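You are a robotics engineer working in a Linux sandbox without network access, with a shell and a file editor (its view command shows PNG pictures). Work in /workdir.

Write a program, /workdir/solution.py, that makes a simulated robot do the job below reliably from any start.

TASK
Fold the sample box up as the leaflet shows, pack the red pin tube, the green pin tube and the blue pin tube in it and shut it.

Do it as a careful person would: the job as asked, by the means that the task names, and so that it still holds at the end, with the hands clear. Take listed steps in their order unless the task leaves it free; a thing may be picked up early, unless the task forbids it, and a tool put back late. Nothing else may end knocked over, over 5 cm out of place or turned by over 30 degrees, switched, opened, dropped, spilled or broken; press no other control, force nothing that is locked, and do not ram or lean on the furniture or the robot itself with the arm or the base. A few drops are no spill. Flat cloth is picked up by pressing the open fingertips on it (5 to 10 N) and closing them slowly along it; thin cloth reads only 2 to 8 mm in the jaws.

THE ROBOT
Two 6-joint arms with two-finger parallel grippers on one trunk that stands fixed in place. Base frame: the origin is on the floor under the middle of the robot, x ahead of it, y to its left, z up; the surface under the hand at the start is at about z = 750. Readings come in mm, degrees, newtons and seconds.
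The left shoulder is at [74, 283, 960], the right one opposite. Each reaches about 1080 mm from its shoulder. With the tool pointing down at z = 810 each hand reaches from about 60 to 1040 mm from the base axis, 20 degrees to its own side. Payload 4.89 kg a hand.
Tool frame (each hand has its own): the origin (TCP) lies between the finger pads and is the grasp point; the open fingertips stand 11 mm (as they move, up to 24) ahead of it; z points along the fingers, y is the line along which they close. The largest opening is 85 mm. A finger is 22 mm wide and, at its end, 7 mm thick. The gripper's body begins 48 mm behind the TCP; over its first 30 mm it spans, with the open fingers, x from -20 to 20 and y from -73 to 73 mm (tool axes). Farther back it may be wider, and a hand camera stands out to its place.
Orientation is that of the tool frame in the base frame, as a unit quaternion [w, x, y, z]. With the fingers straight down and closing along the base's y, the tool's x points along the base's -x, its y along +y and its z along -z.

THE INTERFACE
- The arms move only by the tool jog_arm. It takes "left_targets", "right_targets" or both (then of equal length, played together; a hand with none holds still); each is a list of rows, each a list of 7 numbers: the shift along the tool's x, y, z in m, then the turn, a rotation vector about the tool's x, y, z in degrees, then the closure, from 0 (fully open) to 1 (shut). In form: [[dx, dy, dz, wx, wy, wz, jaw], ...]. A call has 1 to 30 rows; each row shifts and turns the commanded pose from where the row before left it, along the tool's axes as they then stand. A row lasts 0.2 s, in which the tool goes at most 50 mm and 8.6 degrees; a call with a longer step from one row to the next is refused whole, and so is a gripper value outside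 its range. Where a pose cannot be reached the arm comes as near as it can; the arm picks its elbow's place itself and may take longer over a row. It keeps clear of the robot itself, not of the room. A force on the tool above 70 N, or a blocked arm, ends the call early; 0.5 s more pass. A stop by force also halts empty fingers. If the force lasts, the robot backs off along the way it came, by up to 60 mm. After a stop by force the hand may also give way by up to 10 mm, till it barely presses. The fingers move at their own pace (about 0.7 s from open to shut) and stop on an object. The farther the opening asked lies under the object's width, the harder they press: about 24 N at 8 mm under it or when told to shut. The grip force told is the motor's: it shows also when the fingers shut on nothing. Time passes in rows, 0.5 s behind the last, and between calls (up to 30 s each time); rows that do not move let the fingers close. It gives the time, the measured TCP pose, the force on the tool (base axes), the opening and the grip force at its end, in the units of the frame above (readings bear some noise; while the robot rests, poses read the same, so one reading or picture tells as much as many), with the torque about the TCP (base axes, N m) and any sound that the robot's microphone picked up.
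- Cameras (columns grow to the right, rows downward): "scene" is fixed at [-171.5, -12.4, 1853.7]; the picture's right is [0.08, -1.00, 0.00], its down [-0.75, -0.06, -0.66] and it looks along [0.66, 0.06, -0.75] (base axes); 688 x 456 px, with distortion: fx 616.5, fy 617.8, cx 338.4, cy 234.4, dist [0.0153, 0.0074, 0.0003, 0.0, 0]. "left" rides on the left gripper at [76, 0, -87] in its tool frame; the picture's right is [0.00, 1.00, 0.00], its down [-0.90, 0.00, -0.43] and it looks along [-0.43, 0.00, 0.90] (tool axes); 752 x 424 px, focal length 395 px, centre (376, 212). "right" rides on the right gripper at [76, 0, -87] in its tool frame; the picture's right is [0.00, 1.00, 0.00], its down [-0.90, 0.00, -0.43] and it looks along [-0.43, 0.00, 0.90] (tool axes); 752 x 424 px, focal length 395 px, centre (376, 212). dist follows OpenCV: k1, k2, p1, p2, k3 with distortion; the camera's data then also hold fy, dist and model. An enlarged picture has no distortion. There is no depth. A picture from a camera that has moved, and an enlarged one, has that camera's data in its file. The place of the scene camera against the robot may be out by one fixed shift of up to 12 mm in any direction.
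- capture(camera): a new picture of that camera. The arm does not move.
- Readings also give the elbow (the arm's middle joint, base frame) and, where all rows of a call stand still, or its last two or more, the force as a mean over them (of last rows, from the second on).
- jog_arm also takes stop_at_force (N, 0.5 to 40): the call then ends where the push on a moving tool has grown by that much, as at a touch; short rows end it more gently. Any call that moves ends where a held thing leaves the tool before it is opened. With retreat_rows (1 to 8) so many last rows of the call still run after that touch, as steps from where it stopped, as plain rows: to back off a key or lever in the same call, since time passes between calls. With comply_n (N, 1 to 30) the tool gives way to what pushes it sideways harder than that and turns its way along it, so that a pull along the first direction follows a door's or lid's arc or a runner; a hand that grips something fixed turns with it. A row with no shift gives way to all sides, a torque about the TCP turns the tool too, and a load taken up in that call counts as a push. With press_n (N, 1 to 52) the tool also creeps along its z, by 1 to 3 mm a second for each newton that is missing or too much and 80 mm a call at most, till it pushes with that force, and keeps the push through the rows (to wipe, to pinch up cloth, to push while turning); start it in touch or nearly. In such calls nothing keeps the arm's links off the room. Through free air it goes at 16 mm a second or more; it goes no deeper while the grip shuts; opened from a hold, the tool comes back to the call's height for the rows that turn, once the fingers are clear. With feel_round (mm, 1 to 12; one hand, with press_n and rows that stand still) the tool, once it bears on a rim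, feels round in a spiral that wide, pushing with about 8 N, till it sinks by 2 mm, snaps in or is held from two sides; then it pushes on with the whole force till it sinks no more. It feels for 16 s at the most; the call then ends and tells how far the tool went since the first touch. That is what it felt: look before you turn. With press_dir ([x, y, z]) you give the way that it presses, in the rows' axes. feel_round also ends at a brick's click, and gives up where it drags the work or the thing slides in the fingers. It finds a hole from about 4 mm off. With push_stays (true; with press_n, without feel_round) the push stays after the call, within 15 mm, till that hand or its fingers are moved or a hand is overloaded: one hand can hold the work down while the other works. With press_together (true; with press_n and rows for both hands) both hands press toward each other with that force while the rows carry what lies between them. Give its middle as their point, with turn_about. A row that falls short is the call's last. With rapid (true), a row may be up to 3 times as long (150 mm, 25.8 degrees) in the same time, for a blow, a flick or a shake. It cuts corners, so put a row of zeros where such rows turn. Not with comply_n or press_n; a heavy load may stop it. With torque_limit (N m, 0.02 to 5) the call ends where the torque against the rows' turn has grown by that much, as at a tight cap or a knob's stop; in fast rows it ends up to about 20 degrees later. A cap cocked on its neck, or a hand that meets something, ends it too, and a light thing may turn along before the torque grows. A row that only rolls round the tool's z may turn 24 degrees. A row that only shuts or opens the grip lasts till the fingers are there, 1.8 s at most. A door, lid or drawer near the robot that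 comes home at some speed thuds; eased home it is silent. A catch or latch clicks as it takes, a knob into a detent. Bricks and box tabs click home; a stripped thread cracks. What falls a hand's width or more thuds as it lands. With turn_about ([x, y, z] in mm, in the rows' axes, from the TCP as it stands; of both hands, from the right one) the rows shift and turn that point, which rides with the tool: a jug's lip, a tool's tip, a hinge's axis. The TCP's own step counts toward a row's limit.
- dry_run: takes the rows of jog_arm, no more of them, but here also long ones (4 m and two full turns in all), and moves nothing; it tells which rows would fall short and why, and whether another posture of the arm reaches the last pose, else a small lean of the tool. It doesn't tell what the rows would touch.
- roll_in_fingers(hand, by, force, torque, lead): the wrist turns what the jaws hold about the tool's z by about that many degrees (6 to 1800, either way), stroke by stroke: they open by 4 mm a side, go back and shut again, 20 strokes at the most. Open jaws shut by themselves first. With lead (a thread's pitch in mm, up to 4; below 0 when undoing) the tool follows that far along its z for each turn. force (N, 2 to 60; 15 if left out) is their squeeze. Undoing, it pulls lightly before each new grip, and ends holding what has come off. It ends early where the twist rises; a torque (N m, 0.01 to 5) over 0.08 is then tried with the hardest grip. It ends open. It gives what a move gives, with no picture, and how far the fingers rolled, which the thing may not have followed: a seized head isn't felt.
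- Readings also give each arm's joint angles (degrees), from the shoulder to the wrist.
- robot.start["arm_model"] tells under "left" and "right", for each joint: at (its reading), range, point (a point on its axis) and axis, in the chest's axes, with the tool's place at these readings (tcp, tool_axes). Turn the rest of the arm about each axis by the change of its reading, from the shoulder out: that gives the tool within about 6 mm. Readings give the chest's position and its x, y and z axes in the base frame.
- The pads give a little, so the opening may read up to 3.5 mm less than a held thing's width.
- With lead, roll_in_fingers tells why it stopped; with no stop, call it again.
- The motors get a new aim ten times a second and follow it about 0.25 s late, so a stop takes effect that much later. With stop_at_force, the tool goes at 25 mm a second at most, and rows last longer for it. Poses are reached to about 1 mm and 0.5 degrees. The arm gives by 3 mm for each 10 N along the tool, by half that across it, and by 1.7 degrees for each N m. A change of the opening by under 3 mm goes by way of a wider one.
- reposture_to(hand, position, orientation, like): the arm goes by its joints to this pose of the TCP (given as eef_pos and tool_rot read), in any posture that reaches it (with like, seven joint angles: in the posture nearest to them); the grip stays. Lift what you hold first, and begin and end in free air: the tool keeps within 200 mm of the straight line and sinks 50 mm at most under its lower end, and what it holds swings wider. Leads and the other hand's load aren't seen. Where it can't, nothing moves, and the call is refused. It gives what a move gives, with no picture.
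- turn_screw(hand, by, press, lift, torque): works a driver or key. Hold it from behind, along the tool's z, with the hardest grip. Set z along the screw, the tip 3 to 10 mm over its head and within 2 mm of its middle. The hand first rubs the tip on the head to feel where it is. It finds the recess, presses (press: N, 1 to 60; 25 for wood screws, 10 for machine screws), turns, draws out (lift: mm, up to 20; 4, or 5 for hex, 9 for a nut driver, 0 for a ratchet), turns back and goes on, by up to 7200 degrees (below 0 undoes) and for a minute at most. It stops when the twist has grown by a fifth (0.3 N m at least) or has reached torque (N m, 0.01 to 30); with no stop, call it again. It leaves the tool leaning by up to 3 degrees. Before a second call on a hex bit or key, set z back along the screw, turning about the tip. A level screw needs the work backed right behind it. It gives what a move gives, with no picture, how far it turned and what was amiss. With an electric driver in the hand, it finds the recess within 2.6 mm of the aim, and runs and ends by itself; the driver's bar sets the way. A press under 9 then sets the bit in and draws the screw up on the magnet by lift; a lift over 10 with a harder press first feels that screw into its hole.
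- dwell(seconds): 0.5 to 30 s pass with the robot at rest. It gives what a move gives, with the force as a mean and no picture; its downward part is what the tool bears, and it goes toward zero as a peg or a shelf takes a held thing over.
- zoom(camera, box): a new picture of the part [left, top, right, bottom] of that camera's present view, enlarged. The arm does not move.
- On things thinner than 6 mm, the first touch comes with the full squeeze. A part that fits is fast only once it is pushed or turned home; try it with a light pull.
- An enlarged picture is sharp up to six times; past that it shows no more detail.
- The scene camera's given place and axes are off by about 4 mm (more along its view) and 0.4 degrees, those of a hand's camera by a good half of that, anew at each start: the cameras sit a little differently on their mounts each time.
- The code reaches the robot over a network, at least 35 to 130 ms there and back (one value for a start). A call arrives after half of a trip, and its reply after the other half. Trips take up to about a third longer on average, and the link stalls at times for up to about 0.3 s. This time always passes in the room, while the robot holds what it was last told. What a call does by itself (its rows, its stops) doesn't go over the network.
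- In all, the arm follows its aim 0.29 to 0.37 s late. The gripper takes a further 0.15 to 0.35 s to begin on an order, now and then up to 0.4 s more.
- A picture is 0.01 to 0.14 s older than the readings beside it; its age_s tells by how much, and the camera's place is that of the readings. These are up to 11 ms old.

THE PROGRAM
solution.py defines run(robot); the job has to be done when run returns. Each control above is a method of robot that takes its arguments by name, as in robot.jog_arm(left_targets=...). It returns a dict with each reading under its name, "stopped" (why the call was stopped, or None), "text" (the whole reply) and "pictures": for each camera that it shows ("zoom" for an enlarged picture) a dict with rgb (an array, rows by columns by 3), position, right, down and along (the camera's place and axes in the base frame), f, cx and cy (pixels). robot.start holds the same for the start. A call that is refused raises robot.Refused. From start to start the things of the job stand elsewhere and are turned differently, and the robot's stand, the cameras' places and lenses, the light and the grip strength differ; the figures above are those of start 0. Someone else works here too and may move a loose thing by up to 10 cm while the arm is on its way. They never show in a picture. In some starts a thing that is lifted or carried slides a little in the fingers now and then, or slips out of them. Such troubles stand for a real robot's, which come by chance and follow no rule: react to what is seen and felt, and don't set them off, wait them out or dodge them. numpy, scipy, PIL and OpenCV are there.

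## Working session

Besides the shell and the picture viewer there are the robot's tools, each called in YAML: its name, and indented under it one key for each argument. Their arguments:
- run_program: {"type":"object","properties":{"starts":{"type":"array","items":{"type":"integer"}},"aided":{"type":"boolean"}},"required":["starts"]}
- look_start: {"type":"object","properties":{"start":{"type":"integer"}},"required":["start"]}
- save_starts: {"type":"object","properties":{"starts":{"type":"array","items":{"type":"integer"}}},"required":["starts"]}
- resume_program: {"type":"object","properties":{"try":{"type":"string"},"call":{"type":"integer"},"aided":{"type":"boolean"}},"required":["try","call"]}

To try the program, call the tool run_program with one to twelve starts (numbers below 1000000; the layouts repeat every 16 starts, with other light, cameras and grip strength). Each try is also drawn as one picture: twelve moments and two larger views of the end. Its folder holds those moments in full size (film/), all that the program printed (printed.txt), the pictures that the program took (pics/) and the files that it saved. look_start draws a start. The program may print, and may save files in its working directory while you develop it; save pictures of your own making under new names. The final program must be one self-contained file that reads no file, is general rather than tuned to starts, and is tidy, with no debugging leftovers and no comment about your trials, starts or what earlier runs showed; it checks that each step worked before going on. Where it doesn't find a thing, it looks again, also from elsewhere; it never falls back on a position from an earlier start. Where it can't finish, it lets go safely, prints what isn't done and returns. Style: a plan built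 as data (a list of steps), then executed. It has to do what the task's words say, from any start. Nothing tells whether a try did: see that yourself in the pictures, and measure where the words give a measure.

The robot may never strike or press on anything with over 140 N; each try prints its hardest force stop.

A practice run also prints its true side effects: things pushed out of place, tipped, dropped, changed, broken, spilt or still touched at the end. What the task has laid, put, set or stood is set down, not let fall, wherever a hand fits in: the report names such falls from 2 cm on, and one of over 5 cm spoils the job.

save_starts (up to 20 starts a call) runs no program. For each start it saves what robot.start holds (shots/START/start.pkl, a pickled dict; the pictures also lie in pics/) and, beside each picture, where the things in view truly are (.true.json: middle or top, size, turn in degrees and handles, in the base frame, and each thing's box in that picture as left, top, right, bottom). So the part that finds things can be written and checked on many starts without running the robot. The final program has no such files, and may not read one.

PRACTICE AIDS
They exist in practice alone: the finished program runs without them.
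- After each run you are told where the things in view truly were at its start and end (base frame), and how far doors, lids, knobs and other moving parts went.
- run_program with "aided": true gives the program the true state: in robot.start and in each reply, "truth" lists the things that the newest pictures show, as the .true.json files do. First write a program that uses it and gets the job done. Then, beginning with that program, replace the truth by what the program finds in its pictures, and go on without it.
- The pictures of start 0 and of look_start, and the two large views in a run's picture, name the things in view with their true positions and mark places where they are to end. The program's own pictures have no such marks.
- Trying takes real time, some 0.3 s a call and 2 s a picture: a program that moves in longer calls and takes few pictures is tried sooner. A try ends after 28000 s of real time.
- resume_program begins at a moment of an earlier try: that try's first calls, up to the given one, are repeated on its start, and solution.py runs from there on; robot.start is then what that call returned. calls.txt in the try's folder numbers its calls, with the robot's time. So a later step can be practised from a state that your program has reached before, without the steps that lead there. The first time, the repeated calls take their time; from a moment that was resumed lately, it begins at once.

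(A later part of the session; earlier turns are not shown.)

```bash
cd /workdir; cat src/p2.py src/p3.py
```

```text
# ---------------------------------------------------------------- the box

CARD = 3.0
HALF_LENGTH, HALF_WIDTH = 96.5, 56.6
WALL, WALL_TOP, INNER_WALL, LID, FLAP = 38.0, 6.7, 35.6, 102.9, 28.9
RIM = WALL + CARD
BLANK_MIDDLE = np.array([0.0, 43.0, 0.0])
TUBE_LENGTH, TUBE_WIDTH = 160.0, 20.0
SLEEVE = ((-10.0, 78.0), (-9.5, 9.5), (0.0, 17.0))  # the coloured half, within its rounded edges

Panel = namedtuple("Panel", "parent hinge outline")


def mirrored(points):
    return [(-x, y) for x, y in reversed(points)]


def build_panels():
    """The flat blank. A hinge frame has x pointing from the crease out over its panel."""
    def panel(parent, x, y, direction, outline):
        return Panel(parent, planar(x, y, direction), np.array(outline, float))

    def across(parent, y, half):
        return panel(parent, 0, y, 90 * np.sign(y), half + mirrored(half))

    panels = {
        "base": across(None, 0, [(96.5, -56.6), (96.5, 56.6)]),
        "front wall": across("base", -56.6, [(97.8, -94.7), (97.8, -56.6)]),
        "wall top": across("front wall", -94.7, [(93, -101.4), (93.2, -94.7)]),
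        "inner wall": across("wall top", -101.4, [(35.7, -137), (37.3, -140), (68.5, -140), (70.5, -137),
                                                  (90.5, -137), (93, -101.4)]),
        "back wall": across("base", 56.6, [(96.3, 56.6), (96.3, 94.6)]),
        "lid": across("back wall", 94.6, [(92.6, 94.6), (92.6, 197.5)]),
        "flap": across("lid", 197.5, [(87, 197.5), (76, 226.4)])}
    for end, s, turned in (("right", 1, list), ("left", -1, mirrored)):
        side = end + " side"
        panels[side] = panel("base", 96.5 * s, 0, 90 - 90 * s,
                             turned([(96.5, -54.5), (134.2, -54.5), (134.2, 54.5), (96.5, 54.5)]))
        panels[end + " front ear"] = panel(side, 116 * s, -53.1, -90, turned(
            [(99.5, -53.1), (99.5, -102), (122.3, -102), (132.3, -82.5), (132.3, -53.1)]))
        panels[end + " back ear"] = panel(side, 116 * s, 53.1, 90, turned(
            [(99.5, 53.1), (132.3, 53.1), (132.3, 79), (122.3, 98.5), (99.5, 98.5)]))
        panels[end + " wing"] = panel("lid", 92 * s, 155, 90 - 90 * s, turned(
            [(92, 101.3), (99, 102.7), (106, 108), (113, 117), (121.7, 133), (121.7, 178.5), (92, 190)]))
    return panels


def rim_samples(outline, spacing=4.0):
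    """Points along an anticlockwise outline, and the outward normals there."""
    points, normals = [], []
    for a, b in zip(outline, np.roll(outline, -1, axis=0)):
        count = int(np.linalg.norm(b - a) / spacing) + 1
        points += [(*(a + (b - a) * (k + 0.5) / count), 0) for k in range(count)]
        normals += [unit([b[1] - a[1], a[0] - b[0], 0])] * count
    return np.array(points), np.array(normals)


def face_samples(outline, spacing=9.0):
    grid = itertools.product(*(np.arange(lo + 6, hi, spacing) for lo, hi in zip(outline.min(0), outline.max(0))))
    inside = [(x, y, 0) for x, y in grid if cv2.pointPolygonTest(np.float32(outline), (x, y), True) > 3]
    return np.vstack([rim_samples(outline)[0], np.reshape(inside, (-1, 3))])


def cut_edges(name):
    """The sides of a panel's outline that do not lie along a crease."""
    hinges = [panel.hinge for other, panel in PANELS.items() if name in (other, panel.parent)]
    corners = np.c_[PANELS[name].outline, np.zeros(len(PANELS[name].outline))]
    sides = np.stack([corners, np.roll(corners, -1, axis=0)], axis=1)
    return sides[[all(abs(seen_from(hinge, side)[:, 0]).max() > 1.6 for hinge in hinges) for side in sides]]


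PANELS = build_panels()
CUTS = {name: cut_edges(name) for name in PANELS}
RIMS = {name: rim_samples(panel.outline) for name, panel in PANELS.items()}
FACES = {name: face_samples(panel.outline) for name, panel in PANELS.items()}


class Box(namedtuple("Box", "place angles")):
    """Where the box lies (x, y, yaw) and how far each crease is folded."""

    @property
    def frame(self):
        return planar(*self.place, z=TABLE)

    @property
    def middle(self):
        return carried(self.frame, BLANK_MIDDLE)

    def at(self, place):
        return Box(np.array(place, float), self.angles)

    def centred(self, middle, yaw):
        return self.at((*(middle[:2] - (spin(UP * yaw) @ BLANK_MIDDLE)[:2]), yaw))

    def folded(self, angles):
        return Box(self.place, {**self.angles, **angles})

    def panel_poses(self):
        poses = {"base": lifted(self.frame, CARD / 2)}
        for name, (parent, hinge, _) in PANELS.items():
            if parent:
                crease, fold = hinge[:3, 3], spin(-hinge[:3, 1] * self.angles[name])
                poses[name] = poses[parent] @ with_point_at(crease, fold, crease)
        return poses

    def points(self):
        return np.vstack([carried(m, FACES[name]) for name, m in self.panel_poses().items()])

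    def raised_points(self):
        points = self.points()
        return points[points[:, 2] > TABLE + 7]

    def faces(self):
        return [carried(m, np.c_[PANELS[name].outline, np.full(len(PANELS[name].outline), z)])
                for name, m in self.panel_poses().items() for z in (-CARD / 2, CARD / 2)]


FLAT = Box(np.zeros(3), dict.fromkeys(PANELS, 0.0))


# ---------------------------------------------------------------- seeing

CAMERA = np.array([76.0, 0.0, -87.0])
COLOURS = ("red", "green", "blue")


def viewpoint(target, offset, behind):
    """Tool pose that puts the camera at target + offset, looking past the open fingers at the target."""
    axes = axes_of(-np.asarray(offset, float), np.array([*heading(behind), 0])) @ spin(Y_AXIS * 21)
    return with_point_at(np.add(target, offset), axes, CAMERA)


def sample(image, pixels):
    pixels = np.float32(pixels)
    values = cv2.remap(image, pixels.reshape(len(pixels), -1, 2), None, cv2.INTER_LINEAR)
    return values.reshape(pixels.shape[:-1] + image.shape[2:])


class Picture:
    """A hand camera's picture, balanced so that the table is grey."""

    def __init__(self, hand, data, mounts, spheres):
        self.hand, self.mounts = hand, mounts
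        self.nominal = pose(data["position"], axes_of(data["along"], np.array(data["right"])))
        self.focal, self.centre = data["f"], np.array([data["cx"], data["cy"]]) - 0.5
        self.shape = data["rgb"].shape[:2]
        self.free = np.zeros(self.shape, np.float32)
        self.free[2:-2, 2:-2] = 1
        for sphere, depth in zip(spheres, seen_from(self.nominal, spheres[:, :3])[:, 2]):
            if depth > sphere[3] + 20:
                u, v = self.project(sphere[:3])
                cv2.circle(self.free, (int(u), int(v)), int(self.focal * 1.22 * sphere[3] / depth), 0, -1)
        rgb = cv2.GaussianBlur(np.float32(data["rgb"]), (0, 0), 0.6) + 6
        ratio = rgb[self.free > 0][::7]
        ratio = ratio / ratio[:, 1:2]
        warmth = ratio[:, 0] / ratio[:, 2]
        self.rgb = rgb / np.median(ratio[warmth < np.percentile(warmth, 45)], axis=0)
        red, green, blue = np.log(self.rgb).transpose(2, 0, 1)
        self.warmth, self.tint, self.light = red - blue, green - (red + blue) / 2, green
        self.card = np.clip((self.warmth - 0.1) / 0.2, 0, 1) * (self.tint > -0.03) * (self.tint < 0.2)
        contrast = cv2.morphologyEx(self.light, cv2.MORPH_GRADIENT, np.ones((3, 3), np.uint8))
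        self.edges = np.clip((cv2.GaussianBlur(contrast, (0, 0), 0.8) - 0.06) / 0.3, 0, 1)

    @property
    def camera(self):
        mount = self.mounts[self.hand]
        return self.nominal @ pose(mount[:3], spin(mount[3:]))

    def project(self, points):
        local = seen_from(self.camera, points)
        return self.focal * local[..., :2] / np.maximum(local[..., 2:], 20) + self.centre

    def on_plane(self, pixels, height):
        camera = self.camera
        rays = np.c_[(np.asarray(pixels, float) - self.centre) / self.focal, np.ones(len(pixels))] @ camera[:3, :3].T
        return camera[:3, 3] + rays * (height - camera[2, 3]) / np.minimum(rays[:, 2:], -0.05)

    def silhouette(self, faces):
        mask = np.zeros(self.shape, np.float32)
        corners = np.int32(self.project(np.vstack(faces)) * 16)
        for face in np.split(corners, np.cumsum([len(face) for face in faces])[:-1]):
            cv2.fillPoly(mask, [face], 1, cv2.LINE_8, 4)
        return mask


def table_grid(middle, half, cell):
    steps = np.arange(-half, half + cell / 2, cell)
    x, y = np.meshgrid(middle[0] + steps, middle[1] + steps, indexing="ij")
    return np.dstack([x, y, np.full(x.shape, TABLE + CARD)])


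def search_box(pictures, box, radius):
    """Coarse place of a box with known folds: card inside its outline, none just outside."""
    cell, half = 5.0, 260
    grid = table_grid(box.middle, radius + half, cell)
    maps = [sample((2 * p.card - 1) * p.free, p.project(grid)) for p in pictures]
    patches = [p.project(table_grid(box.middle, half, cell)) for p in pictures]
    found = []
    for yaw in range(-180, 180, 3):
        faces, score = box.centred(box.middle, yaw).faces(), 0
        for picture, seen, patch in zip(pictures, maps, patches):
            inside = sample(picture.silhouette(faces), patch)
            band = np.ones((9, 9), np.uint8)
            template = 2 * inside - cv2.dilate(inside, band) - 0.7 * cv2.erode(inside, band)
            score = score + cv2.matchTemplate(seen, template, cv2.TM_CCORR)
        i, j = np.unravel_index(score.argmax(), score.shape)
        found.append((score[i, j], yaw, box.middle[:2] + cell * np.array([i, j]) - radius))
    _, yaw, middle = max(found, key=lambda item: item[0])
    return box.centred(middle, yaw)


def match_outline(picture, box, span):
    """Pairs points of the box's outline with the card's edge in the picture.

    Returns the points (per panel, in the flat blank), the edge pixels, the outline's normals
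    there, and how many points were in view.
    """
    mask, offsets = picture.silhouette(box.faces()), np.arange(-span - 2, span + 2.1, 0.5)
    excess = np.float32(picture.rgb[..., 0] - picture.rgb[..., 2]) * (picture.tint > -0.05)
    points, pixels, directions, in_view = {}, [np.zeros((0, 2))], [np.zeros((0, 2))], 0
    for name, m in box.panel_poses().items():
        rim, outward = RIMS[name]
        at, ahead, out, over = picture.project(carried(m, [rim, rim + np.cross(UP, outward), rim + outward, rim + UP]))
        normal = (ahead - at)[:, ::-1] * (1, -1)
        normal *= (np.sign(((out - at) * normal).sum(1)) / (np.linalg.norm(normal, axis=1) + 1e-9))[:, None]
        face = np.sign(((over - at) * normal).sum(1))[:, None] * CARD / 2
        lines = (at + (over - at) * face)[:, None] + offsets[:, None] * normal[:, None]
        shown = (sample(mask, lines[:, offsets >= 1.5]).max(1) < 0.6) & (sample(picture.free, lines).min(1) > 0.9)
        profile, card = sample(excess, lines), sample(picture.card, lines)
        drop = (profile[:, 2:-6] - profile[:, 6:-2]) * (card[:, :-8] > 0.5) * (card[:, 8:] < 0.5)
        good = shown & (drop.max(1) > 8)
        weight = np.maximum(drop[good] - 0.6 * drop[good].max(1, keepdims=True), 0)
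        pixels.append((lines[good, 4:-4] * weight[..., None]).sum(1) / weight.sum(1, keepdims=True))
        points[name] = (rim + UP * face)[good]
        directions.append(normal[good])
        in_view += shown.sum()
    return points, np.vstack(pixels), np.vstack(directions), in_view


def refine_box(pictures, box, calibrate=False):
    """Fits place and folds to the card's outline. Returns the box and the share of its outline that fits.

    With calibrate, the cameras' places on their mounts are fitted too.
    """
    creases = [name for name, angle in box.angles.items() if angle]
    mounts, hands = pictures[0].mounts, list(SIGN) if calibrate else []
    prior = np.r_[box.place, [box.angles[name] for name in creases], np.zeros(6 * len(hands))]
    spread = np.r_[30, 30, 10, np.full(len(creases), 3.0), [1, 1, 1, 0.15, 0.15, 0.15] * len(hands)]

    def unpacked(values):
        mounts.update(zip(hands, values[3 + len(creases):].reshape(-1, 6)))
        return box.at(values[:3]).folded(dict(zip(creases, values[3:])))

    def misses(values):
        poses, parts = unpacked(values).panel_poses(), [(values - prior) / spread]
        for picture, (points, pixels, normals, _) in zip(pictures, matches):
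            model = picture.project(np.vstack([carried(poses[name], p) for name, p in points.items()]))
            parts.append(((model - pixels) * normals).sum(1))
        return np.concatenate(parts)

    values = prior
    for span in (10, 5, 3):
        matches = [match_outline(picture, unpacked(values), span) for picture in pictures]
        values = least_squares(misses, values, loss="cauchy", f_scale=span / 4, x_scale="jac", max_nfev=15).x
    fitting = (abs(misses(values)[len(prior):]) < 1.5).sum()
    return box.at(unpacked(values).place), fitting / max(60, sum(match[3] for match in matches))


def agreement(picture, box):
    """How well a box explains a picture: plain card on its faces and contrast along its visible cut edges."""
    camera, nearest, gains = picture.camera, np.zeros(picture.shape, np.float32), np.zeros(picture.shape, np.float32)
    for name, m in box.panel_poses().items():
        corners = picture.project(PANELS[name].outline @ m[:3, :2].T + m[:3, 3])
        low, high = (np.clip(p, 0, picture.shape[::-1]).astype(int) for p in (corners.min(0) - 3, corners.max(0) + 4))
        if min(high - low) < 1:
            continue
        window = np.s_[low[1]:high[1], low[0]:high[0]]
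        kind = np.zeros((high - low)[::-1], np.uint8)
        cv2.fillPoly(kind, [np.int32((corners - low) * 16)], 1, cv2.LINE_8, 4)
        cv2.polylines(kind, list(np.int32((picture.project(carried(m, CUTS[name])) - low) * 16)), False, 2, 2, shift=4)
        plane = camera[:3, :3].T @ m[:3, 2] / (m[:3, 2] @ (m - camera)[:3, 3] + 1e-6)
        rows, columns = ((i - centre) / picture.focal for i, centre in zip(np.ogrid[window], picture.centre[::-1]))
        nearness = plane[0] * columns + plane[1] * rows + plane[2] + 1e-5 * kind
        shown = (kind > 0) & (nearness > nearest[window])
        card, edges = picture.card[window], picture.edges[window]
        np.copyto(gains[window], np.where(kind == 1, 2 * card - 1 - 1.5 * edges, card + 4 * edges - 2), where=shown)
        np.copyto(nearest[window], nearness, where=shown)
    return float((gains * picture.free).sum())


def likeliest(pictures, boxes):
    return max(boxes, key=lambda box: sum(agreement(picture, box) for picture in pictures))


def fit_folds(pictures, box, touched):
    """The box with the touched creases, and those next to them, folded as the pictures show them."""
    ranges = {"front wall": [{"front wall": wall, "wall top": 0.4 * bend, "inner wall": 0.6 * bend}
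                             for wall in range(0, 91, 9) for bend in (*range(0, 131, 13), 180)],
              "back wall": [{"back wall": wall, "lid": lid} for wall in range(0, 91, 9) for lid in range(0, 100, 9)],
              "wall top": [], "inner wall": [], "lid": []}
    creases = [name for name, panel in PANELS.items() if name in touched or panel.parent in touched]
    for name in creases:
        options = ranges.get(name, [{name: angle} for angle in range(-16, 130, 4)])
        box = likeliest(pictures, [box, *map(box.folded, options)])
    creases += sorted({PANELS[name].parent for name in touched} - {"base", *creases})
    for step, name in itertools.product((6, 6, 3, 3, 1.5), creases):
        countered = [()] + [(child,) for child in creases if PANELS[child].parent == name and child in ranges]
        options = [{name: box.angles[name] + turn, **{child: box.angles[child] - 1.3 * turn for child in children}}
                   for turn in (-step, step) for children in countered]
        box = likeliest(pictures, [box, *map(box.folded, options)])
    return box


def fit_lid(pictures, box):
    """The box with its lid where the print on it lines up in two pictures, or None if it does so nowhere."""
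    grid = np.array([[(x, y, -CARD / 2) for x in range(-84, 85, 2)] for y in range(102, 191, 2)])

    def likeness(guess):
        patches = [sample(p.light, p.project(carried(guess.panel_poses()["lid"], grid))) for p in pictures]
        a, b = ((cv2.GaussianBlur(patch, (0, 0), 1) - cv2.GaussianBlur(patch, (0, 0), 3)).ravel() for patch in patches)
        return 2 * a @ b / (a @ a + b @ b + 1e-5 * len(a))

    guesses = [box.folded({"back wall": 87, "lid": lid, "flap": 87}) for lid in range(70, 103)]
    best = max(guesses, key=likeness)
    return best if likeness(best) > 0.55 else None


class Leaflet:
    """The leaflet's stand. Its frame has x along the foot, to the robot's left, and y over the free table."""

    DEPTH, HEIGHT = 195.0, 270.0

    def __init__(self, ends, start):
        self.frame = planar(*ends.mean(0), bearing(ends[1] - ends[0]), TABLE)
        self.half = np.linalg.norm(ends[1] - ends[0]) / 2
        if seen_from(self.frame, start)[1] < 0:
            self.frame = self.frame @ ROLLS[1]

    def clearance(self, spheres):
        """From the stand, taken as a wedge, and from the wall that may be right behind it."""
        x, y, z = seen_from(self.frame, spheres[:, :3]).T
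        front = np.maximum((y * self.HEIGHT + z * self.DEPTH) / np.hypot(self.HEIGHT, self.DEPTH), z - self.HEIGHT)
        stand = np.hypot(np.maximum(front, 0), np.maximum(abs(x) - self.half, 0))
        return (np.minimum(stand, y + self.DEPTH - 20) - spheres[:, 3]).min()


def find_leaflet(pictures, box):
    """The foot is the white edge that all views put at the same place on the table and that faces the box."""
    cell = 3.0
    grid = table_grid(box.middle, 660, cell)
    white, views = 0, 0
    for picture in pictures:
        on_card = (picture.silhouette(box.faces()) * picture.free) > 0
        if on_card.sum() < 500:
            continue
        bright = picture.light > np.median(picture.light[on_card]) + 0.08
        paper = np.float32(bright & (abs(picture.warmth) < 0.16))
        pixels = picture.project(grid)
        white = white + sample(paper * picture.free, pixels)
        views = views + sample(picture.free, pixels)
    agreed = np.uint8((white > 0.65 * views) & (views > 1.5))
    agreed = cv2.morphologyEx(agreed, cv2.MORPH_CLOSE, np.ones((3, 3), np.uint8))
    bare = np.float32((white < 0.35 * views) & (views > 0.5))
    edge = np.argwhere(agreed > cv2.erode(agreed, np.ones((3, 3), np.uint8)))
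    if len(edge) < 50:
        return None
    offsets = grid[edge[:, 0], edge[:, 1], :2] - box.middle[:2]
    foot = offsets[:0]
    for direction in range(-180, 180):
        normal = heading(direction)
        near = offsets[sample(bare, (edge - 3 * normal)[:, ::-1]) > 0.9]
        counts = np.histogram(near @ normal, np.arange(120, 520, 2.0))[0]
        line = near[abs(near @ normal - 121 - 2 * np.convolve(counts, np.ones(3), "same").argmax()) < 4]
        foot = max(foot, line, key=len)
    if len(foot) * cell < 200:
        return None
    along = np.linalg.svd(foot - foot.mean(0), full_matrices=False)[2][0]
    spots = np.sort((foot - foot.mean(0)) @ along)
    spots = max(np.split(spots, np.flatnonzero(np.diff(spots) > 60) + 1), key=len)
    return Leaflet(box.middle[:2] + foot.mean(0) + np.outer(spots[[0, -1]], along), box.middle)


def tube_mask(picture, colour):
    red, green, blue = np.log(picture.rgb).transpose(2, 0, 1)
    lead = {"red": red - green - 0.2, "green": green - np.maximum(red, blue) + 0.1, "blue": blue - red - 0.1}[colour]
    if colour == "blue":
        lead = lead * (blue > green + 0.1)
    return np.uint8(lead > 0.27)


def find_tube(picture, colour, floor=TABLE):
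    """A tube's frame on the floor under its middle, x toward the coloured half, and a cost for the sighting."""
    mask = cv2.morphologyEx(tube_mask(picture, colour), cv2.MORPH_CLOSE, np.ones((5, 5), np.uint8))
    blobs = cv2.findContours(mask, cv2.RETR_EXTERNAL, cv2.CHAIN_APPROX_NONE)[0]
    blobs = sorted((blob[:, 0] for blob in blobs if cv2.contourArea(blob) > 12), key=len, reverse=True)
    if not blobs:
        return None
    flats = [picture.on_plane(blob, floor + 0.75 * TUBE_WIDTH)[:, :2] for blob in blobs]
    near = [np.linalg.norm(flat.mean(0) - flats[0].mean(0)) < np.ptp(SLEEVE[0]) for flat in flats]
    rim, flat = (np.vstack(list(itertools.compress(parts, near))) for parts in (blobs, flats))
    if sample(picture.free, rim).min() < 0.9:
        return None
    sleeve = np.array(list(itertools.product(*SLEEVE)))
    directions, eye = heading(np.arange(0, 360, 6)), picture.camera[:3, 3]
    extent, pixel = (rim @ directions).max(0), np.linalg.norm(eye - (*flat.mean(0), floor)) / picture.focal

    def misses(place):
        frame = planar(*place, z=floor)
        on_near_face = sleeve[:, 1] * (seen_from(frame, eye)[1] - sleeve[:, 1]) > 0
        shown = sleeve[on_near_face | (sleeve[:, 0] > 0) | (sleeve[:, 2] > 0)]
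        miss = (picture.project(carried(frame, shown)) @ directions).max(0) - extent
        return miss - np.clip(miss.mean(), 0, 1.5)

    def streaks(fit):
        """How plainly the bare half, with its pin, shows as streaks along the tube."""
        strip = [[(x, y, TUBE_WIDTH / 2) for y in np.arange(-9, 9.1, 1.5)] for x in range(-66, -14, 3)]
        steps = np.diff(sample(picture.light, picture.project(carried(planar(*fit.x, z=floor), strip))), axis=1)
        return abs(np.median(steps, axis=0)).sum()

    axis = np.linalg.svd(flat - flat.mean(0), full_matrices=False)[2][0]
    worse, fit = sorted((least_squares(misses, [*(flat.mean(0) - way * sleeve[:, 0].mean()), bearing(way)])
                         for way in (axis, -axis)), key=streaks)
    error = np.sqrt(np.mean(fit.fun ** 2)) * pixel
    if error > 3:
        return None
    return planar(*fit.x, z=floor), pixel + error + 0.2 / (streaks(fit) - streaks(worse) + 0.01)
```

```bash
cd /workdir; cat src/p4.py; sed -n 1,250p src/p5.py
```

```text
# ---------------------------------------------------------------- strokes
# Fold paths are drawn in a hinge frame's (x, z) plane. A lean tips the wrist outward, along +x.

# One hand pins the card at one of the spots, aiming press mm too deep. The other, in one of the rolls, follows
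# the legs (paths), waits for dwell seconds and takes the way back. After that the creases should stand as in folds.
Stroke = namedtuple("Stroke", "legs back spots press folds dwell rolls", defaults=(0, ROLLS))

DOWN = axes_of(-UP, X_AXIS)
FRONT, BACK = PANELS["front wall"].hinge, PANELS["back wall"].hinge
RIDGE = -HALF_WIDTH + WALL_TOP / 2
BASE_SPOTS = [(x * half, y, CARD) for y, half in ((15, 45), (35, 45), (46, 25)) for x in (0, -1, 1)]
STRADDLE = 76.0


def on_card(*legs):
    """A point on the outer face of a chain of panels, each given as (length, fold)."""
    point, angle = np.array([0, CARD / 2]), 0
    for length, fold in legs:
        angle += fold
        point = point + length * heading(angle)
    return point + CARD / 2 * heading(angle - 90)


def standing(point, axes):
    """A shut hand with its tip over the point and its lowest corner at the point's height."""
    return with_point_at(point - UP * (TIP_CORNERS @ axes[2]).min(), axes, TIP)


def nudge(point, lean):
    """A shut hand with the leading corner of its tip at the point."""
    axes = axes_of(leaning(0, lean), X_AXIS)
    return with_point_at((point[0], 0, point[1]), axes, TIP - FINGER_HALF_WIDTH * X_AXIS), 0.0


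def astride(point, lean, gap, out=0.0):
    """An open hand, closing across the crease, with the leading finger's tip at the point."""
    axes = axes_of(leaning(0, lean), Y_AXIS)
    return with_point_at((point[0], 0, point[1]), axes, (0, -gap / 2 - out, tip_length(gap))), gap


def panel_length(name):
    return seen_from(PANELS[name].hinge, RIMS[name][0])[:, 0].max()


def pin_spots(name):
    """Spots on the parent panel that are in line with a push on this panel."""
    distances = {"side": (136, 120), "wing": (122, 105), "flap": (72,)}[name.split()[-1]]
    return carried(PANELS[name].hinge, [(-distance, 0, CARD) for distance in distances])


def prise(length, attempt, onward=()):
    """Legs that press on a flat panel's edge and take it up by friction, in two bites, and push on from there."""
    radius, legs = length - 7.5 - min(attempt, 2), []
    for angles in ((3, 6, 9, 12, 16, 20, 25, 30, 36, 42), (3, 7, 12, 18, 24, 30, 36, 42, 48, 54)):
        push = [(length + 7, 8)] + [(length + 7, 0)] * 3 + [(x, 0) for x in (length + 2, length - 3, radius, radius)]
        lift = [on_card((radius, angle)) for angle in (0, 0, *angles, angles[-1])]
        legs += [push, lift + [(length + 7, lift[-1][1])]]
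    legs[-1][-1:-1] = onward
    return [[nudge(point, -1) for point in leg] for leg in legs]


def sweep(length, first, top, lean=10):
    """Carries a panel's raised edge round on the finger's face."""
    shaft, points = heading(90 - lean), []
    for angle in (*np.arange(first, top, 9), top):
        point = on_card((length, angle)) - 6.5 * shaft if angle < 90 - lean else on_card((length - 6.5, angle))
        lowest = 2 * FINGER_HALF_WIDTH * shaft[0] + 2
        points.append(np.array([point[0] - np.interp(angle, (40, 80), (3, 1)), max(point[1], lowest)]))
    return [nudge(p, lean) for p in [*(points[0] + [(11, 8), (11, 6), (11, 3), (9, 0), (3, 0)]), *points]]


def crease(name, now, top, dwell, rest, attempt):
    """Overfolds a panel to top, so that it springs back to rest."""
    length, hinge = panel_length(name), PANELS[name].hinge
    legs = prise(length, attempt) * int(now < 22) + [sweep(length, np.clip(now - 20, 15, 50), top)]
    back = sweep(length, rest - 30, top)[-2::-1]
    return Stroke([placed(leg, hinge) for leg in legs], placed(back, hinge), pin_spots(name), 16, {name: rest}, dwell)


def swing_ear(name, top):
    """Leads an ear of a standing side round into the tray."""
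    sx, sy = np.sign(PANELS[name].hinge[:2, 3])

    def directions(angle):
        cos, sin = heading(angle)
        return np.array([-sx * sin, sy * cos, 0]), np.array([sx * cos, sy * sin, 0])

    def behind_ear(angle):
        along, out = directions(angle)
        axes = axes_of(-0.14 * out - UP, directions(top)[1])
        root = np.array([HALF_LENGTH * sx, PANELS[name].hinge[1, 3], np.interp(angle, (0, 60), (8, 12))])
        return standing(root + 36 * along + (CARD / 2 + (TIP_CORNERS @ axes.T @ -out).max()) * out, axes), 0.0

    spots = [(-40 * sx, y, CARD) for y in (0, 25, -25)] + [(0, -25 * sy, CARD)]
    return Stroke([[behind_ear(angle) for angle in (*np.arange(-45, top, 10), top, top, top)]],
                  [behind_ear(angle) for angle in np.linspace(top - 15, 60, 7)], spots, 6, {name: 84}, 1)


def straighten(name, inward):
    """Pushes a side upright again once its ears are in."""
    path = placed([nudge((x, 22), -1) for x in (25, 12, -inward, -inward)], PANELS[name].hinge)
    return Stroke([path], path[::-1], pin_spots(name), 10, {name: 85}, 5)


def raise_front_wall(wall, bend, attempt):
    """Takes up the inner wall, creases it, and lifts the front wall by the foot of it."""
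    level = [(x, 23) for x in (12, 7, 2, -2, -2, -2)]  # a level push keeps the wall top flat
    legs = prise(INNER_WALL, attempt, level) * int(2 * wall + bend < 22) + [sweep(INNER_WALL, 15, 100)] * int(bend < 35)
    arc = [nudge(on_card((52, angle)), 30) for angle in np.linspace(14.5, 96, 16)]
    lift = placed([nudge((78, 30), 10)] + [nudge((76, z), 30) for z in (22, 19, 16, 13)] + arc, FRONT)
    return Stroke([placed(leg, PANELS["inner wall"].hinge) for leg in legs] + [lift],
                  placed([*arc[-2:-7:-2], nudge((55, 48), 30)], FRONT), BASE_SPOTS, 17,
                  {"front wall": 42, "wall top": 5, "inner wall": 45}, 4)


def spanning(lead, rear):
    """An open hand with a fingertip at each of two points."""
    return astride(lead, -bearing(rear - lead), np.linalg.norm(rear - lead))


def roll_front_wall(wall, bend):
    """The rear finger stands the creased wall up and backs it while the other rolls the inner wall down."""
    def backing(rear, gap, lean):
        return spanning(rear + gap * heading(180 - lean), rear)

    if bend < 68:  # the leading finger lifts the wall by its inner wall
        arc = [np.array([75, 37])] + [on_card(leg) for leg in np.linspace((52, 45), (60, 102), 12)]
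        path = [astride(lead, np.interp(lead[1], (37, 58), (33, 60)), 40) for lead in arc]
    else:  # the inner wall is hooked over already, and the leading finger passes above it
        arc = [on_card((26, angle)) for angle in np.linspace(max(wall - 8, 25), 87, 10)]
        arc = [np.array([62, arc[0][1]])] + arc
        path = [backing(rear, 68, np.interp(rear[1], (10, 22), (42, 60))) for rear in arc]
        path += [backing(arc[-1], gap, 60) for gap in (68, 62, 56, 50, 45, 40, 40)]
    leads = [(-18, 60), (-21, 56), (-23, 52), (-24, 48), *np.linspace((-24, 44), (-20, 11), 12)]
    path += [spanning(np.array(lead), np.array([1.5, np.interp(lead[1], (11, 60), (11, 27))])) for lead in leads]
    rear = np.array([1.5, 11])
    path += [backing(rear, gap, 0) for gap in (21, 21, 21, 18, 15, 12)] + [astride((-WALL_TOP / 2, 12), 0, 0)] * 9
    back = [backing(rear + (0, 3), gap, 0) for gap in (12, 12, 20, 30, 40, 50, 50, 50)]
    off_centre = FRONT @ planar(0, 25)
    return Stroke([placed(path, off_centre)], placed(back, off_centre), BASE_SPOTS, 16,
                  {"front wall": 90, "wall top": 90, "inner wall": 90}, rolls=ROLLS[:1])


def on_lid(wall, lid, distance):
    return on_card((WALL, wall), (distance, lid))


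def on_flap(wall, lid, flap, distance):
    return on_card((WALL, wall), (LID, lid), (distance, flap))


def raise_lid():
    """Gets under the creased flap and stands the back wall up by it."""
    folds = [(wall, np.interp(wall, (0, 12, 60), (0, 13, 30))) for wall in (2, *range(6, 91, 6))] + [(90, 36), (90, 42)]
    points = [(170, 10), (150, 10), (144, 10)] + [on_flap(*fold, 62, 8) - 2 * heading(sum(fold)) for fold in folds]
    path = placed([nudge(p, 22) for p in points], BACK)
    return Stroke([path], path[:-12:-1], [(0, RIDGE, RIM)], 12, {"back wall": 46, "lid": 19}, 1)


def tip_lid(wall, lid, distance):
    """The leading finger of a wide open hand against the raised lid."""
    lean, normal = 32, heading(wall + lid - 90)
    bulk = max((out * heading(-lean) - back * heading(90 - lean)) @ normal for out, back in FINGER_PROFILE)
    return astride(on_lid(wall, lid, distance) + bulk * normal, lean, STRADDLE)


def straddle_lid(ajar, behind=-1.0):
    """One finger backs the back wall while the other holds the lid so many degrees from shut."""
    rear = np.array([behind, 30])
    front = min((on_lid(89, 91 - ajar, distance) for distance in np.arange(50, 80, 0.1)),
                key=lambda point: abs(np.linalg.norm(point - rear) - STRADDLE))
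    return astride(front, -bearing(rear - front), STRADDLE)


def bring_lid_over():
    stages = ((40, 15, 85), (50, 22, 85), (62, 28, 85), (75, 32, 75), (85, 34, 70), (90, 36, 70))
    return Stroke([placed([tip_lid(*stage) for stage in stages], BACK)], [], [(0, RIDGE, RIM)], 10,
                  {"back wall": 90, "lid": 42})


def bend_flap(ajar, flap, shift=(0, 0)):
    """A shut hand, coming from the front, against the flap of the lid that is held ajar."""
    x, z = on_flap(89, 91 - ajar, flap, FLAP - 6) + shift
    return placed([nudge((-x, z), 15)], ROLLS[1])[0]


def leaning_poses(spots, tilts):
    for spot, azimuth, tilt, sign in itertools.product(spots, range(0, 360, 20), tilts, (1, -1)):
        z = leaning(azimuth, tilt)
        yield standing(np.array(spot, float), axes_of(z, sign * cross(z, UP))), tilt


# ---------------------------------------------------------------- the job

SURVEYS = ({"left": (640, 260, 1220), "right": (340, -130, 1230)},
           {"left": (380, 150, 1250), "right": (560, -330, 1230)},
           {"left": (620, 450, 1230), "right": (640, -60, 1200)})
WORKSPACE_MIDDLE, WORKSPACE_RADIUS = (700, 50), 350
# Points of the box that one of the named hands has to reach, and the greatest yaw that suits the wrists.
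Needs = namedtuple("Needs", "points yaw")
TRAY_REACH = Needs(((["right"], 40, 30), (["left"], 150, -80), (["left"], 150, 90)), -15)
LID_REACH = Needs(((["right"], 60, 150), (["left"], 0, 320), (["left", "right"], 190, 155)), 10)
FINGER_ROOM = np.array([(0, -168, 0), (163, 0, 0), (-163, 0, 0)])
TUBE_LINE = np.linspace((-TUBE_LENGTH / 2, 0, 0), (TUBE_LENGTH / 2, 0, 0), 17)
TUBE_GRIP = with_point_at(UP * 7, DOWN, TIP)
CARRY = RIM + 6
EARS = [name for name in PANELS if name.endswith("ear")]
BACK_EARS = [name for name in EARS if "back" in name]
# A tube is lowered at the first y, let go at the second, where the fingers have room to open, and pushed to the third.
LANES = {"red": (-6, -6, -20), "green": (27, 27, 1), "blue": (34, 38, 23)}
WORK_DEPTH = 420.0
LEAFLET_SKEW = 7.0  # how far the leaflet's foot may be out of line with the table's edges
LEAST_SPARE = 5.0

Cast = namedtuple("Cast", "score worker roll hold")


def distance_between(a, b):
    return np.linalg.norm(a[:3, 3] - b[:3, 3])


def displacement(a, b):
    """How far the corners of a box have moved."""
    corners = RIMS["base"][0]
    return np.linalg.norm(carried(a.frame, corners) - carried(b.frame, corners), axis=1).max()


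def tube_spheres(tube):
    return np.insert(carried(lifted(tube, TUBE_WIDTH / 2), TUBE_LINE), 3, 0.65 * TUBE_WIDTH, axis=1)


class Bench:
    """What is known of the scene, and how to move and look about in it."""

    def __init__(self, robot):
        self.robot, self.arms = robot, Arms(robot)
        self.mounts = {hand: np.zeros(6) for hand in SIGN}
        self.box, self.leaflet, self.tubes = FLAT.at((*WORKSPACE_MIDDLE, 0)), None, {}
        self.packed = {}  # the tubes that lie in the box, in its frame
        self.table = None  # points, in the leaflet's frame, at which the table is known to be
        self.surveyed = False
        self.touched = {}  # creases that were worked on since the last look, with their folds before
        self.engaged = set()

    # moving

    def spare(self, hand, path):
        """The least spare to the arm's limits and to the leaflet along a path, and the spheres it sweeps."""
        postures = [posture(hand, m, gap) for m, gap in path]
        spheres = np.vstack([p.spheres for p in postures])
        if abs(np.diff([p.roll for p in postures])).max(initial=0) > 120:
            return -np.inf, spheres
        room = self.leaflet.clearance(spheres) if self.leaflet else np.inf
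        return min(room, *(p.margin for p in postures)), spheres

    def freedom(self, hand, path):
        spare, spheres = self.spare(hand, path)
        return min(spare, clearance(spheres, self.arms.spheres(OTHER[hand])))

    def best_roll(self, hand, path):
        return max(ROLLS, key=lambda roll: self.freedom(hand, placed(path, np.eye(4), roll)))

    def safe_height(self):
        return max(TABLE + RIM, self.box.points()[:, 2].max()) + 55

    def route(self, hand, goal, gap, height):
        """The first roomy way up, across and down, else the least tight one, and the room that it leaves."""
        start, options = self.arms.aim[hand], []
        ends = self.freedom(hand, [(start, self.arms.gap[hand])]), self.freedom(hand, [(goal, gap)])
        for via, rise in itertools.product(([], [ASIDE[hand]]), (0, 90, 180, 270)):
            first, last = (lifted(m, max(0, height + rise - m[2, 3])) for m in (start, goal))
            corners = [first] + via + [last, goal]
            way = [m for a, b in zip(corners, corners[1:]) for m in glide(hand, a, b)]
            path = [(m, self.arms.gap[hand]) for m in glide(hand, start, first)] + [(m, gap) for m in [first] + way]
            room = self.freedom(hand, path)
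            if room > min(-10, ends[0] - 5) and not self.arms.would_meet(hand, path):
                options.append((path, room))
                if room > min(30, *ends) - 5:
                    break
        return max(options, key=lambda option: option[1], default=(None, -np.inf))

    def go(self, hand, goal, gap, height=None, carrying=False):
        """Travels through free air. An idle hand that is in the way steps aside first."""
        if np.allclose(self.arms.aim[hand], goal, atol=0.02, rtol=0.004) and gap == self.arms.gap[hand]:
            return
        height = height or self.safe_height()
        self.engaged.add(hand)
        path, room = self.route(hand, goal, gap, height)
        if room < 15 and OTHER[hand] not in self.engaged:
            with suppress(Trouble):
                self.step_aside(OTHER[hand])
            path, room = self.route(hand, goal, gap, height)
        self.engaged.discard(hand)
        if not path:
            raise Trouble(f"no free way for the {hand} hand")
        if not self.arms.move({hand: path + path[-1:] * 2}, 25 if carrying else 48, carrying=carrying):
            raise Trouble(f"the {hand} hand was stopped on its way: {self.arms.reading['stopped']}")
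        self.arms.settle(hand)

    def step_aside(self, hand):
        self.go(hand, ASIDE[hand], OPEN)

    def land(self, hand, goal, gap, hover=40):
        """Travels to above the goal and feels its way down."""
        self.go(hand, lifted(goal, hover), gap)
        if distance_between(self.arms.aim[hand], lifted(goal, hover)) > 10:
            raise Trouble(f"the {hand} hand fell short")
        self.engaged.add(hand)
        if not self.arms.move({hand: [(goal, gap)]}, 5, stop_at_force=8):
            raise Trouble(f"the {hand} hand met something on its way down")

    def follow(self, paths, step=8, turn=8):
        if not self.arms.move(paths, step, turn):
            raise Trouble(f"a stroke was stopped: {self.arms.reading['stopped']}")

    def press(self, hand, touch, depth):
        self.land(hand, lifted(touch, 8), 0)
        self.follow({hand: [(lifted(touch, -depth), 0)] * 2}, 5)
        if abs(self.arms.force(hand)[2]) < 0.5 * depth:
            raise Trouble(f"the {hand} hand found nothing to press on")

    def release(self, hand, height=35):
        self.arms.shift(hand, UP * height, 12)
        self.engaged.discard(hand)

    # looking

    def picture(self, hand, masked=()):
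        spheres = np.vstack([*map(self.arms.spheres, SIGN), *masked])
        return Picture(hand, self.robot.capture(camera=hand)["pictures"][hand], self.mounts, spheres)

    def vantage(self, hand, obstacles, swing=0):
        """A pose from which the hand's camera sees the box past the other arm."""
        target, card = (self.box.middle + self.box.frame[:3, 3]) / 2, self.box.points()[::20]
        options = []
        for turn, (out, up) in itertools.product(range(-100, 101, 20), ((230, 400), (330, 330))):
            offset = np.array([*(out * heading(180 - 56 * SIGN[hand] + turn)), up])
            m, eye = viewpoint(target, offset, 180), target + offset
            spare, spheres = self.spare(hand, [(m, OPEN)])
            rays = (card - eye) / np.linalg.norm(card - eye, axis=1, keepdims=True)
            past = np.linalg.norm(np.cross(rays[:, None], obstacles[:, :3] - eye), axis=2) > obstacles[:, 3] + 8
            room = min(spare, clearance(spheres, obstacles) - 15, 20)
            options.append((5 * room + 150 * past.all(1).mean() - 0.3 * abs(turn - swing) - 0.2 * out, m))
        return max(options, key=lambda option: option[0])[1]

    def expect(self, folds):
        """Notes how creases should stand after a move; the next look finds out how they do."""
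        self.touched = {**{name: self.box.angles[name] for name in folds}, **self.touched}
        self.box = self.box.folded(folds)

    def locate(self, pictures):
        """Updates the box's place and folds. Returns whether its outline fits the pictures."""
        guesses = [self.box] + [self.box.folded(self.touched)] * bool(self.touched)
        for radius in (0, 150):
            boxes = [refine_box(pictures, search_box(pictures, box, radius) if radius else box)[0] for box in guesses]
            shut = fit_lid(pictures, boxes[0]) if self.box.angles["lid"] > 60 else None
            box = shut or likeliest(pictures, [fit_folds(pictures, box, self.touched) for box in boxes])
            for _ in range(3):
                before, (box, share) = box, refine_box(pictures, shut or fit_folds(pictures, box, self.touched))
                if displacement(before, box) < 3:
                    break
            if share >= 0.6:
                self.box, self.touched = box, {}
                return True
        return False

    def spot_tubes(self, pictures):
        for colour in COLOURS:
            sightings = [sighting for sighting in (find_tube(p, colour) for p in pictures) if sighting]
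            if sightings and min(cost for _, cost in sightings) < 5.5:
                self.tubes[colour] = min(sightings, key=lambda sighting: sighting[1])[0]

    def look(self):
        """Looks at the box with both hands, from elsewhere too if it is not recognised."""
        for attempt, swing in enumerate((0, 40, -40)):
            views = {"left": self.vantage("left", posture("right", ASIDE["right"]).spheres, swing)}
            views["right"] = self.vantage("right", posture("left", views["left"], OPEN).spheres, swing)
            for hand in sorted(SIGN, key=lambda hand: -self.freedom(hand, [(views[hand], OPEN)])):
                self.go(hand, views[hand], OPEN)
            for hand in SIGN:
                self.go(hand, views[hand], OPEN)
            contents = [tube_spheres(self.box.frame @ tube) for tube in self.packed.values()]
            pictures = [self.picture(hand, contents) for hand in SIGN]
            if self.locate(pictures):
                return pictures
            if attempt:
                pictures = self.overview(attempt - 1)
                self.box = likeliest(pictures, [self.box, self.scan(pictures)])
        raise Trouble("the box is not recognised")

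    def scan(self, pictures):
        """The likeliest place of the box in the whole workspace."""
        return refine_box(pictures, search_box(pictures, self.box.at((*WORKSPACE_MIDDLE, 0)), WORKSPACE_RADIUS))[0]

    def overview(self, attempt):
        for hand, position in SURVEYS[attempt % len(SURVEYS)].items():
            self.go(hand, pose(position, axes_of(-UP, -X_AXIS)), OPEN)
        return [self.picture(hand) for hand in SIGN]

    def survey(self, attempt):
        """Finds the blank, the leaflet and the tubes, and calibrates the cameras on the blank."""
        pictures = self.overview(attempt)
        self.box = self.scan(pictures)
        for hand, way in itertools.product(SIGN, (-1, 1)):
            toward = bearing(SHOULDER[hand] - self.box.middle)
            views = [viewpoint(self.box.middle, (*(back * heading(toward) + 90 * heading(behind)), 380), behind)
                     for behind in toward + way * np.arange(75, 0, -15) for back in (70, 140, 210)]
            self.step_aside(OTHER[hand])
            self.go(hand, max(views, key=lambda m: min(self.freedom(hand, [(m, OPEN)]), 15)), OPEN)
            pictures.append(self.picture(hand))
        self.box = refine_box(pictures, self.box, calibrate=True)[0]
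        pictures += self.look()
        self.box = refine_box(pictures, self.box, calibrate=True)[0]
        self.leaflet = find_leaflet(pictures, self.box)
        self.spot_tubes(pictures)
        if self.leaflet:
            foot = [(x * self.leaflet.half, -self.leaflet.DEPTH / 2, 0) for x in (-1, 1)]
            self.table = np.vstack([foot, seen_from(self.leaflet.frame, self.things())])[:, :2]
            self.surveyed = len(self.tubes) == len(COLOURS)

    def things(self):
        return np.vstack([self.box.points()] + [carried(tube, TUBE_LINE) for tube in self.tubes.values()])

    def feel_table(self, attempt):
        """Touches the table to learn how far it reaches toward the robot and to the right."""
        things, right = cKDTree(seen_from(self.leaflet.frame, self.things())), self.table[:, 0].min()
        stretches = [((right + 70, WORK_DEPTH, 0), (-40, WORK_DEPTH, 0), -Y_AXIS),
                     ((40, WORK_DEPTH, 0), (180, WORK_DEPTH, 0), -Y_AXIS),
                     ((right - 70, 180, 0), (right - 70, 300, 0), X_AXIS)]
        for first, last, inward in stretches:
            for retreat in (0, 30, 60, 90):
                spots = np.linspace(first, last, 12) + retreat * inward
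                spot = spots[things.query(spots)[0].clip(0, 45).argmax()]
                sure = (spot + FINGER_HALF_WIDTH * inward)[:2]
                if self.on_table(sure) or things.query(spot)[0] < 30:
                    break
                if self.touches(carried(self.leaflet.frame, spot)):
                    self.table = np.vstack([self.table, sure])
                    break

    def touches(self, point):
        touch = standing(point, axes_of(-UP, -X_AXIS))
```

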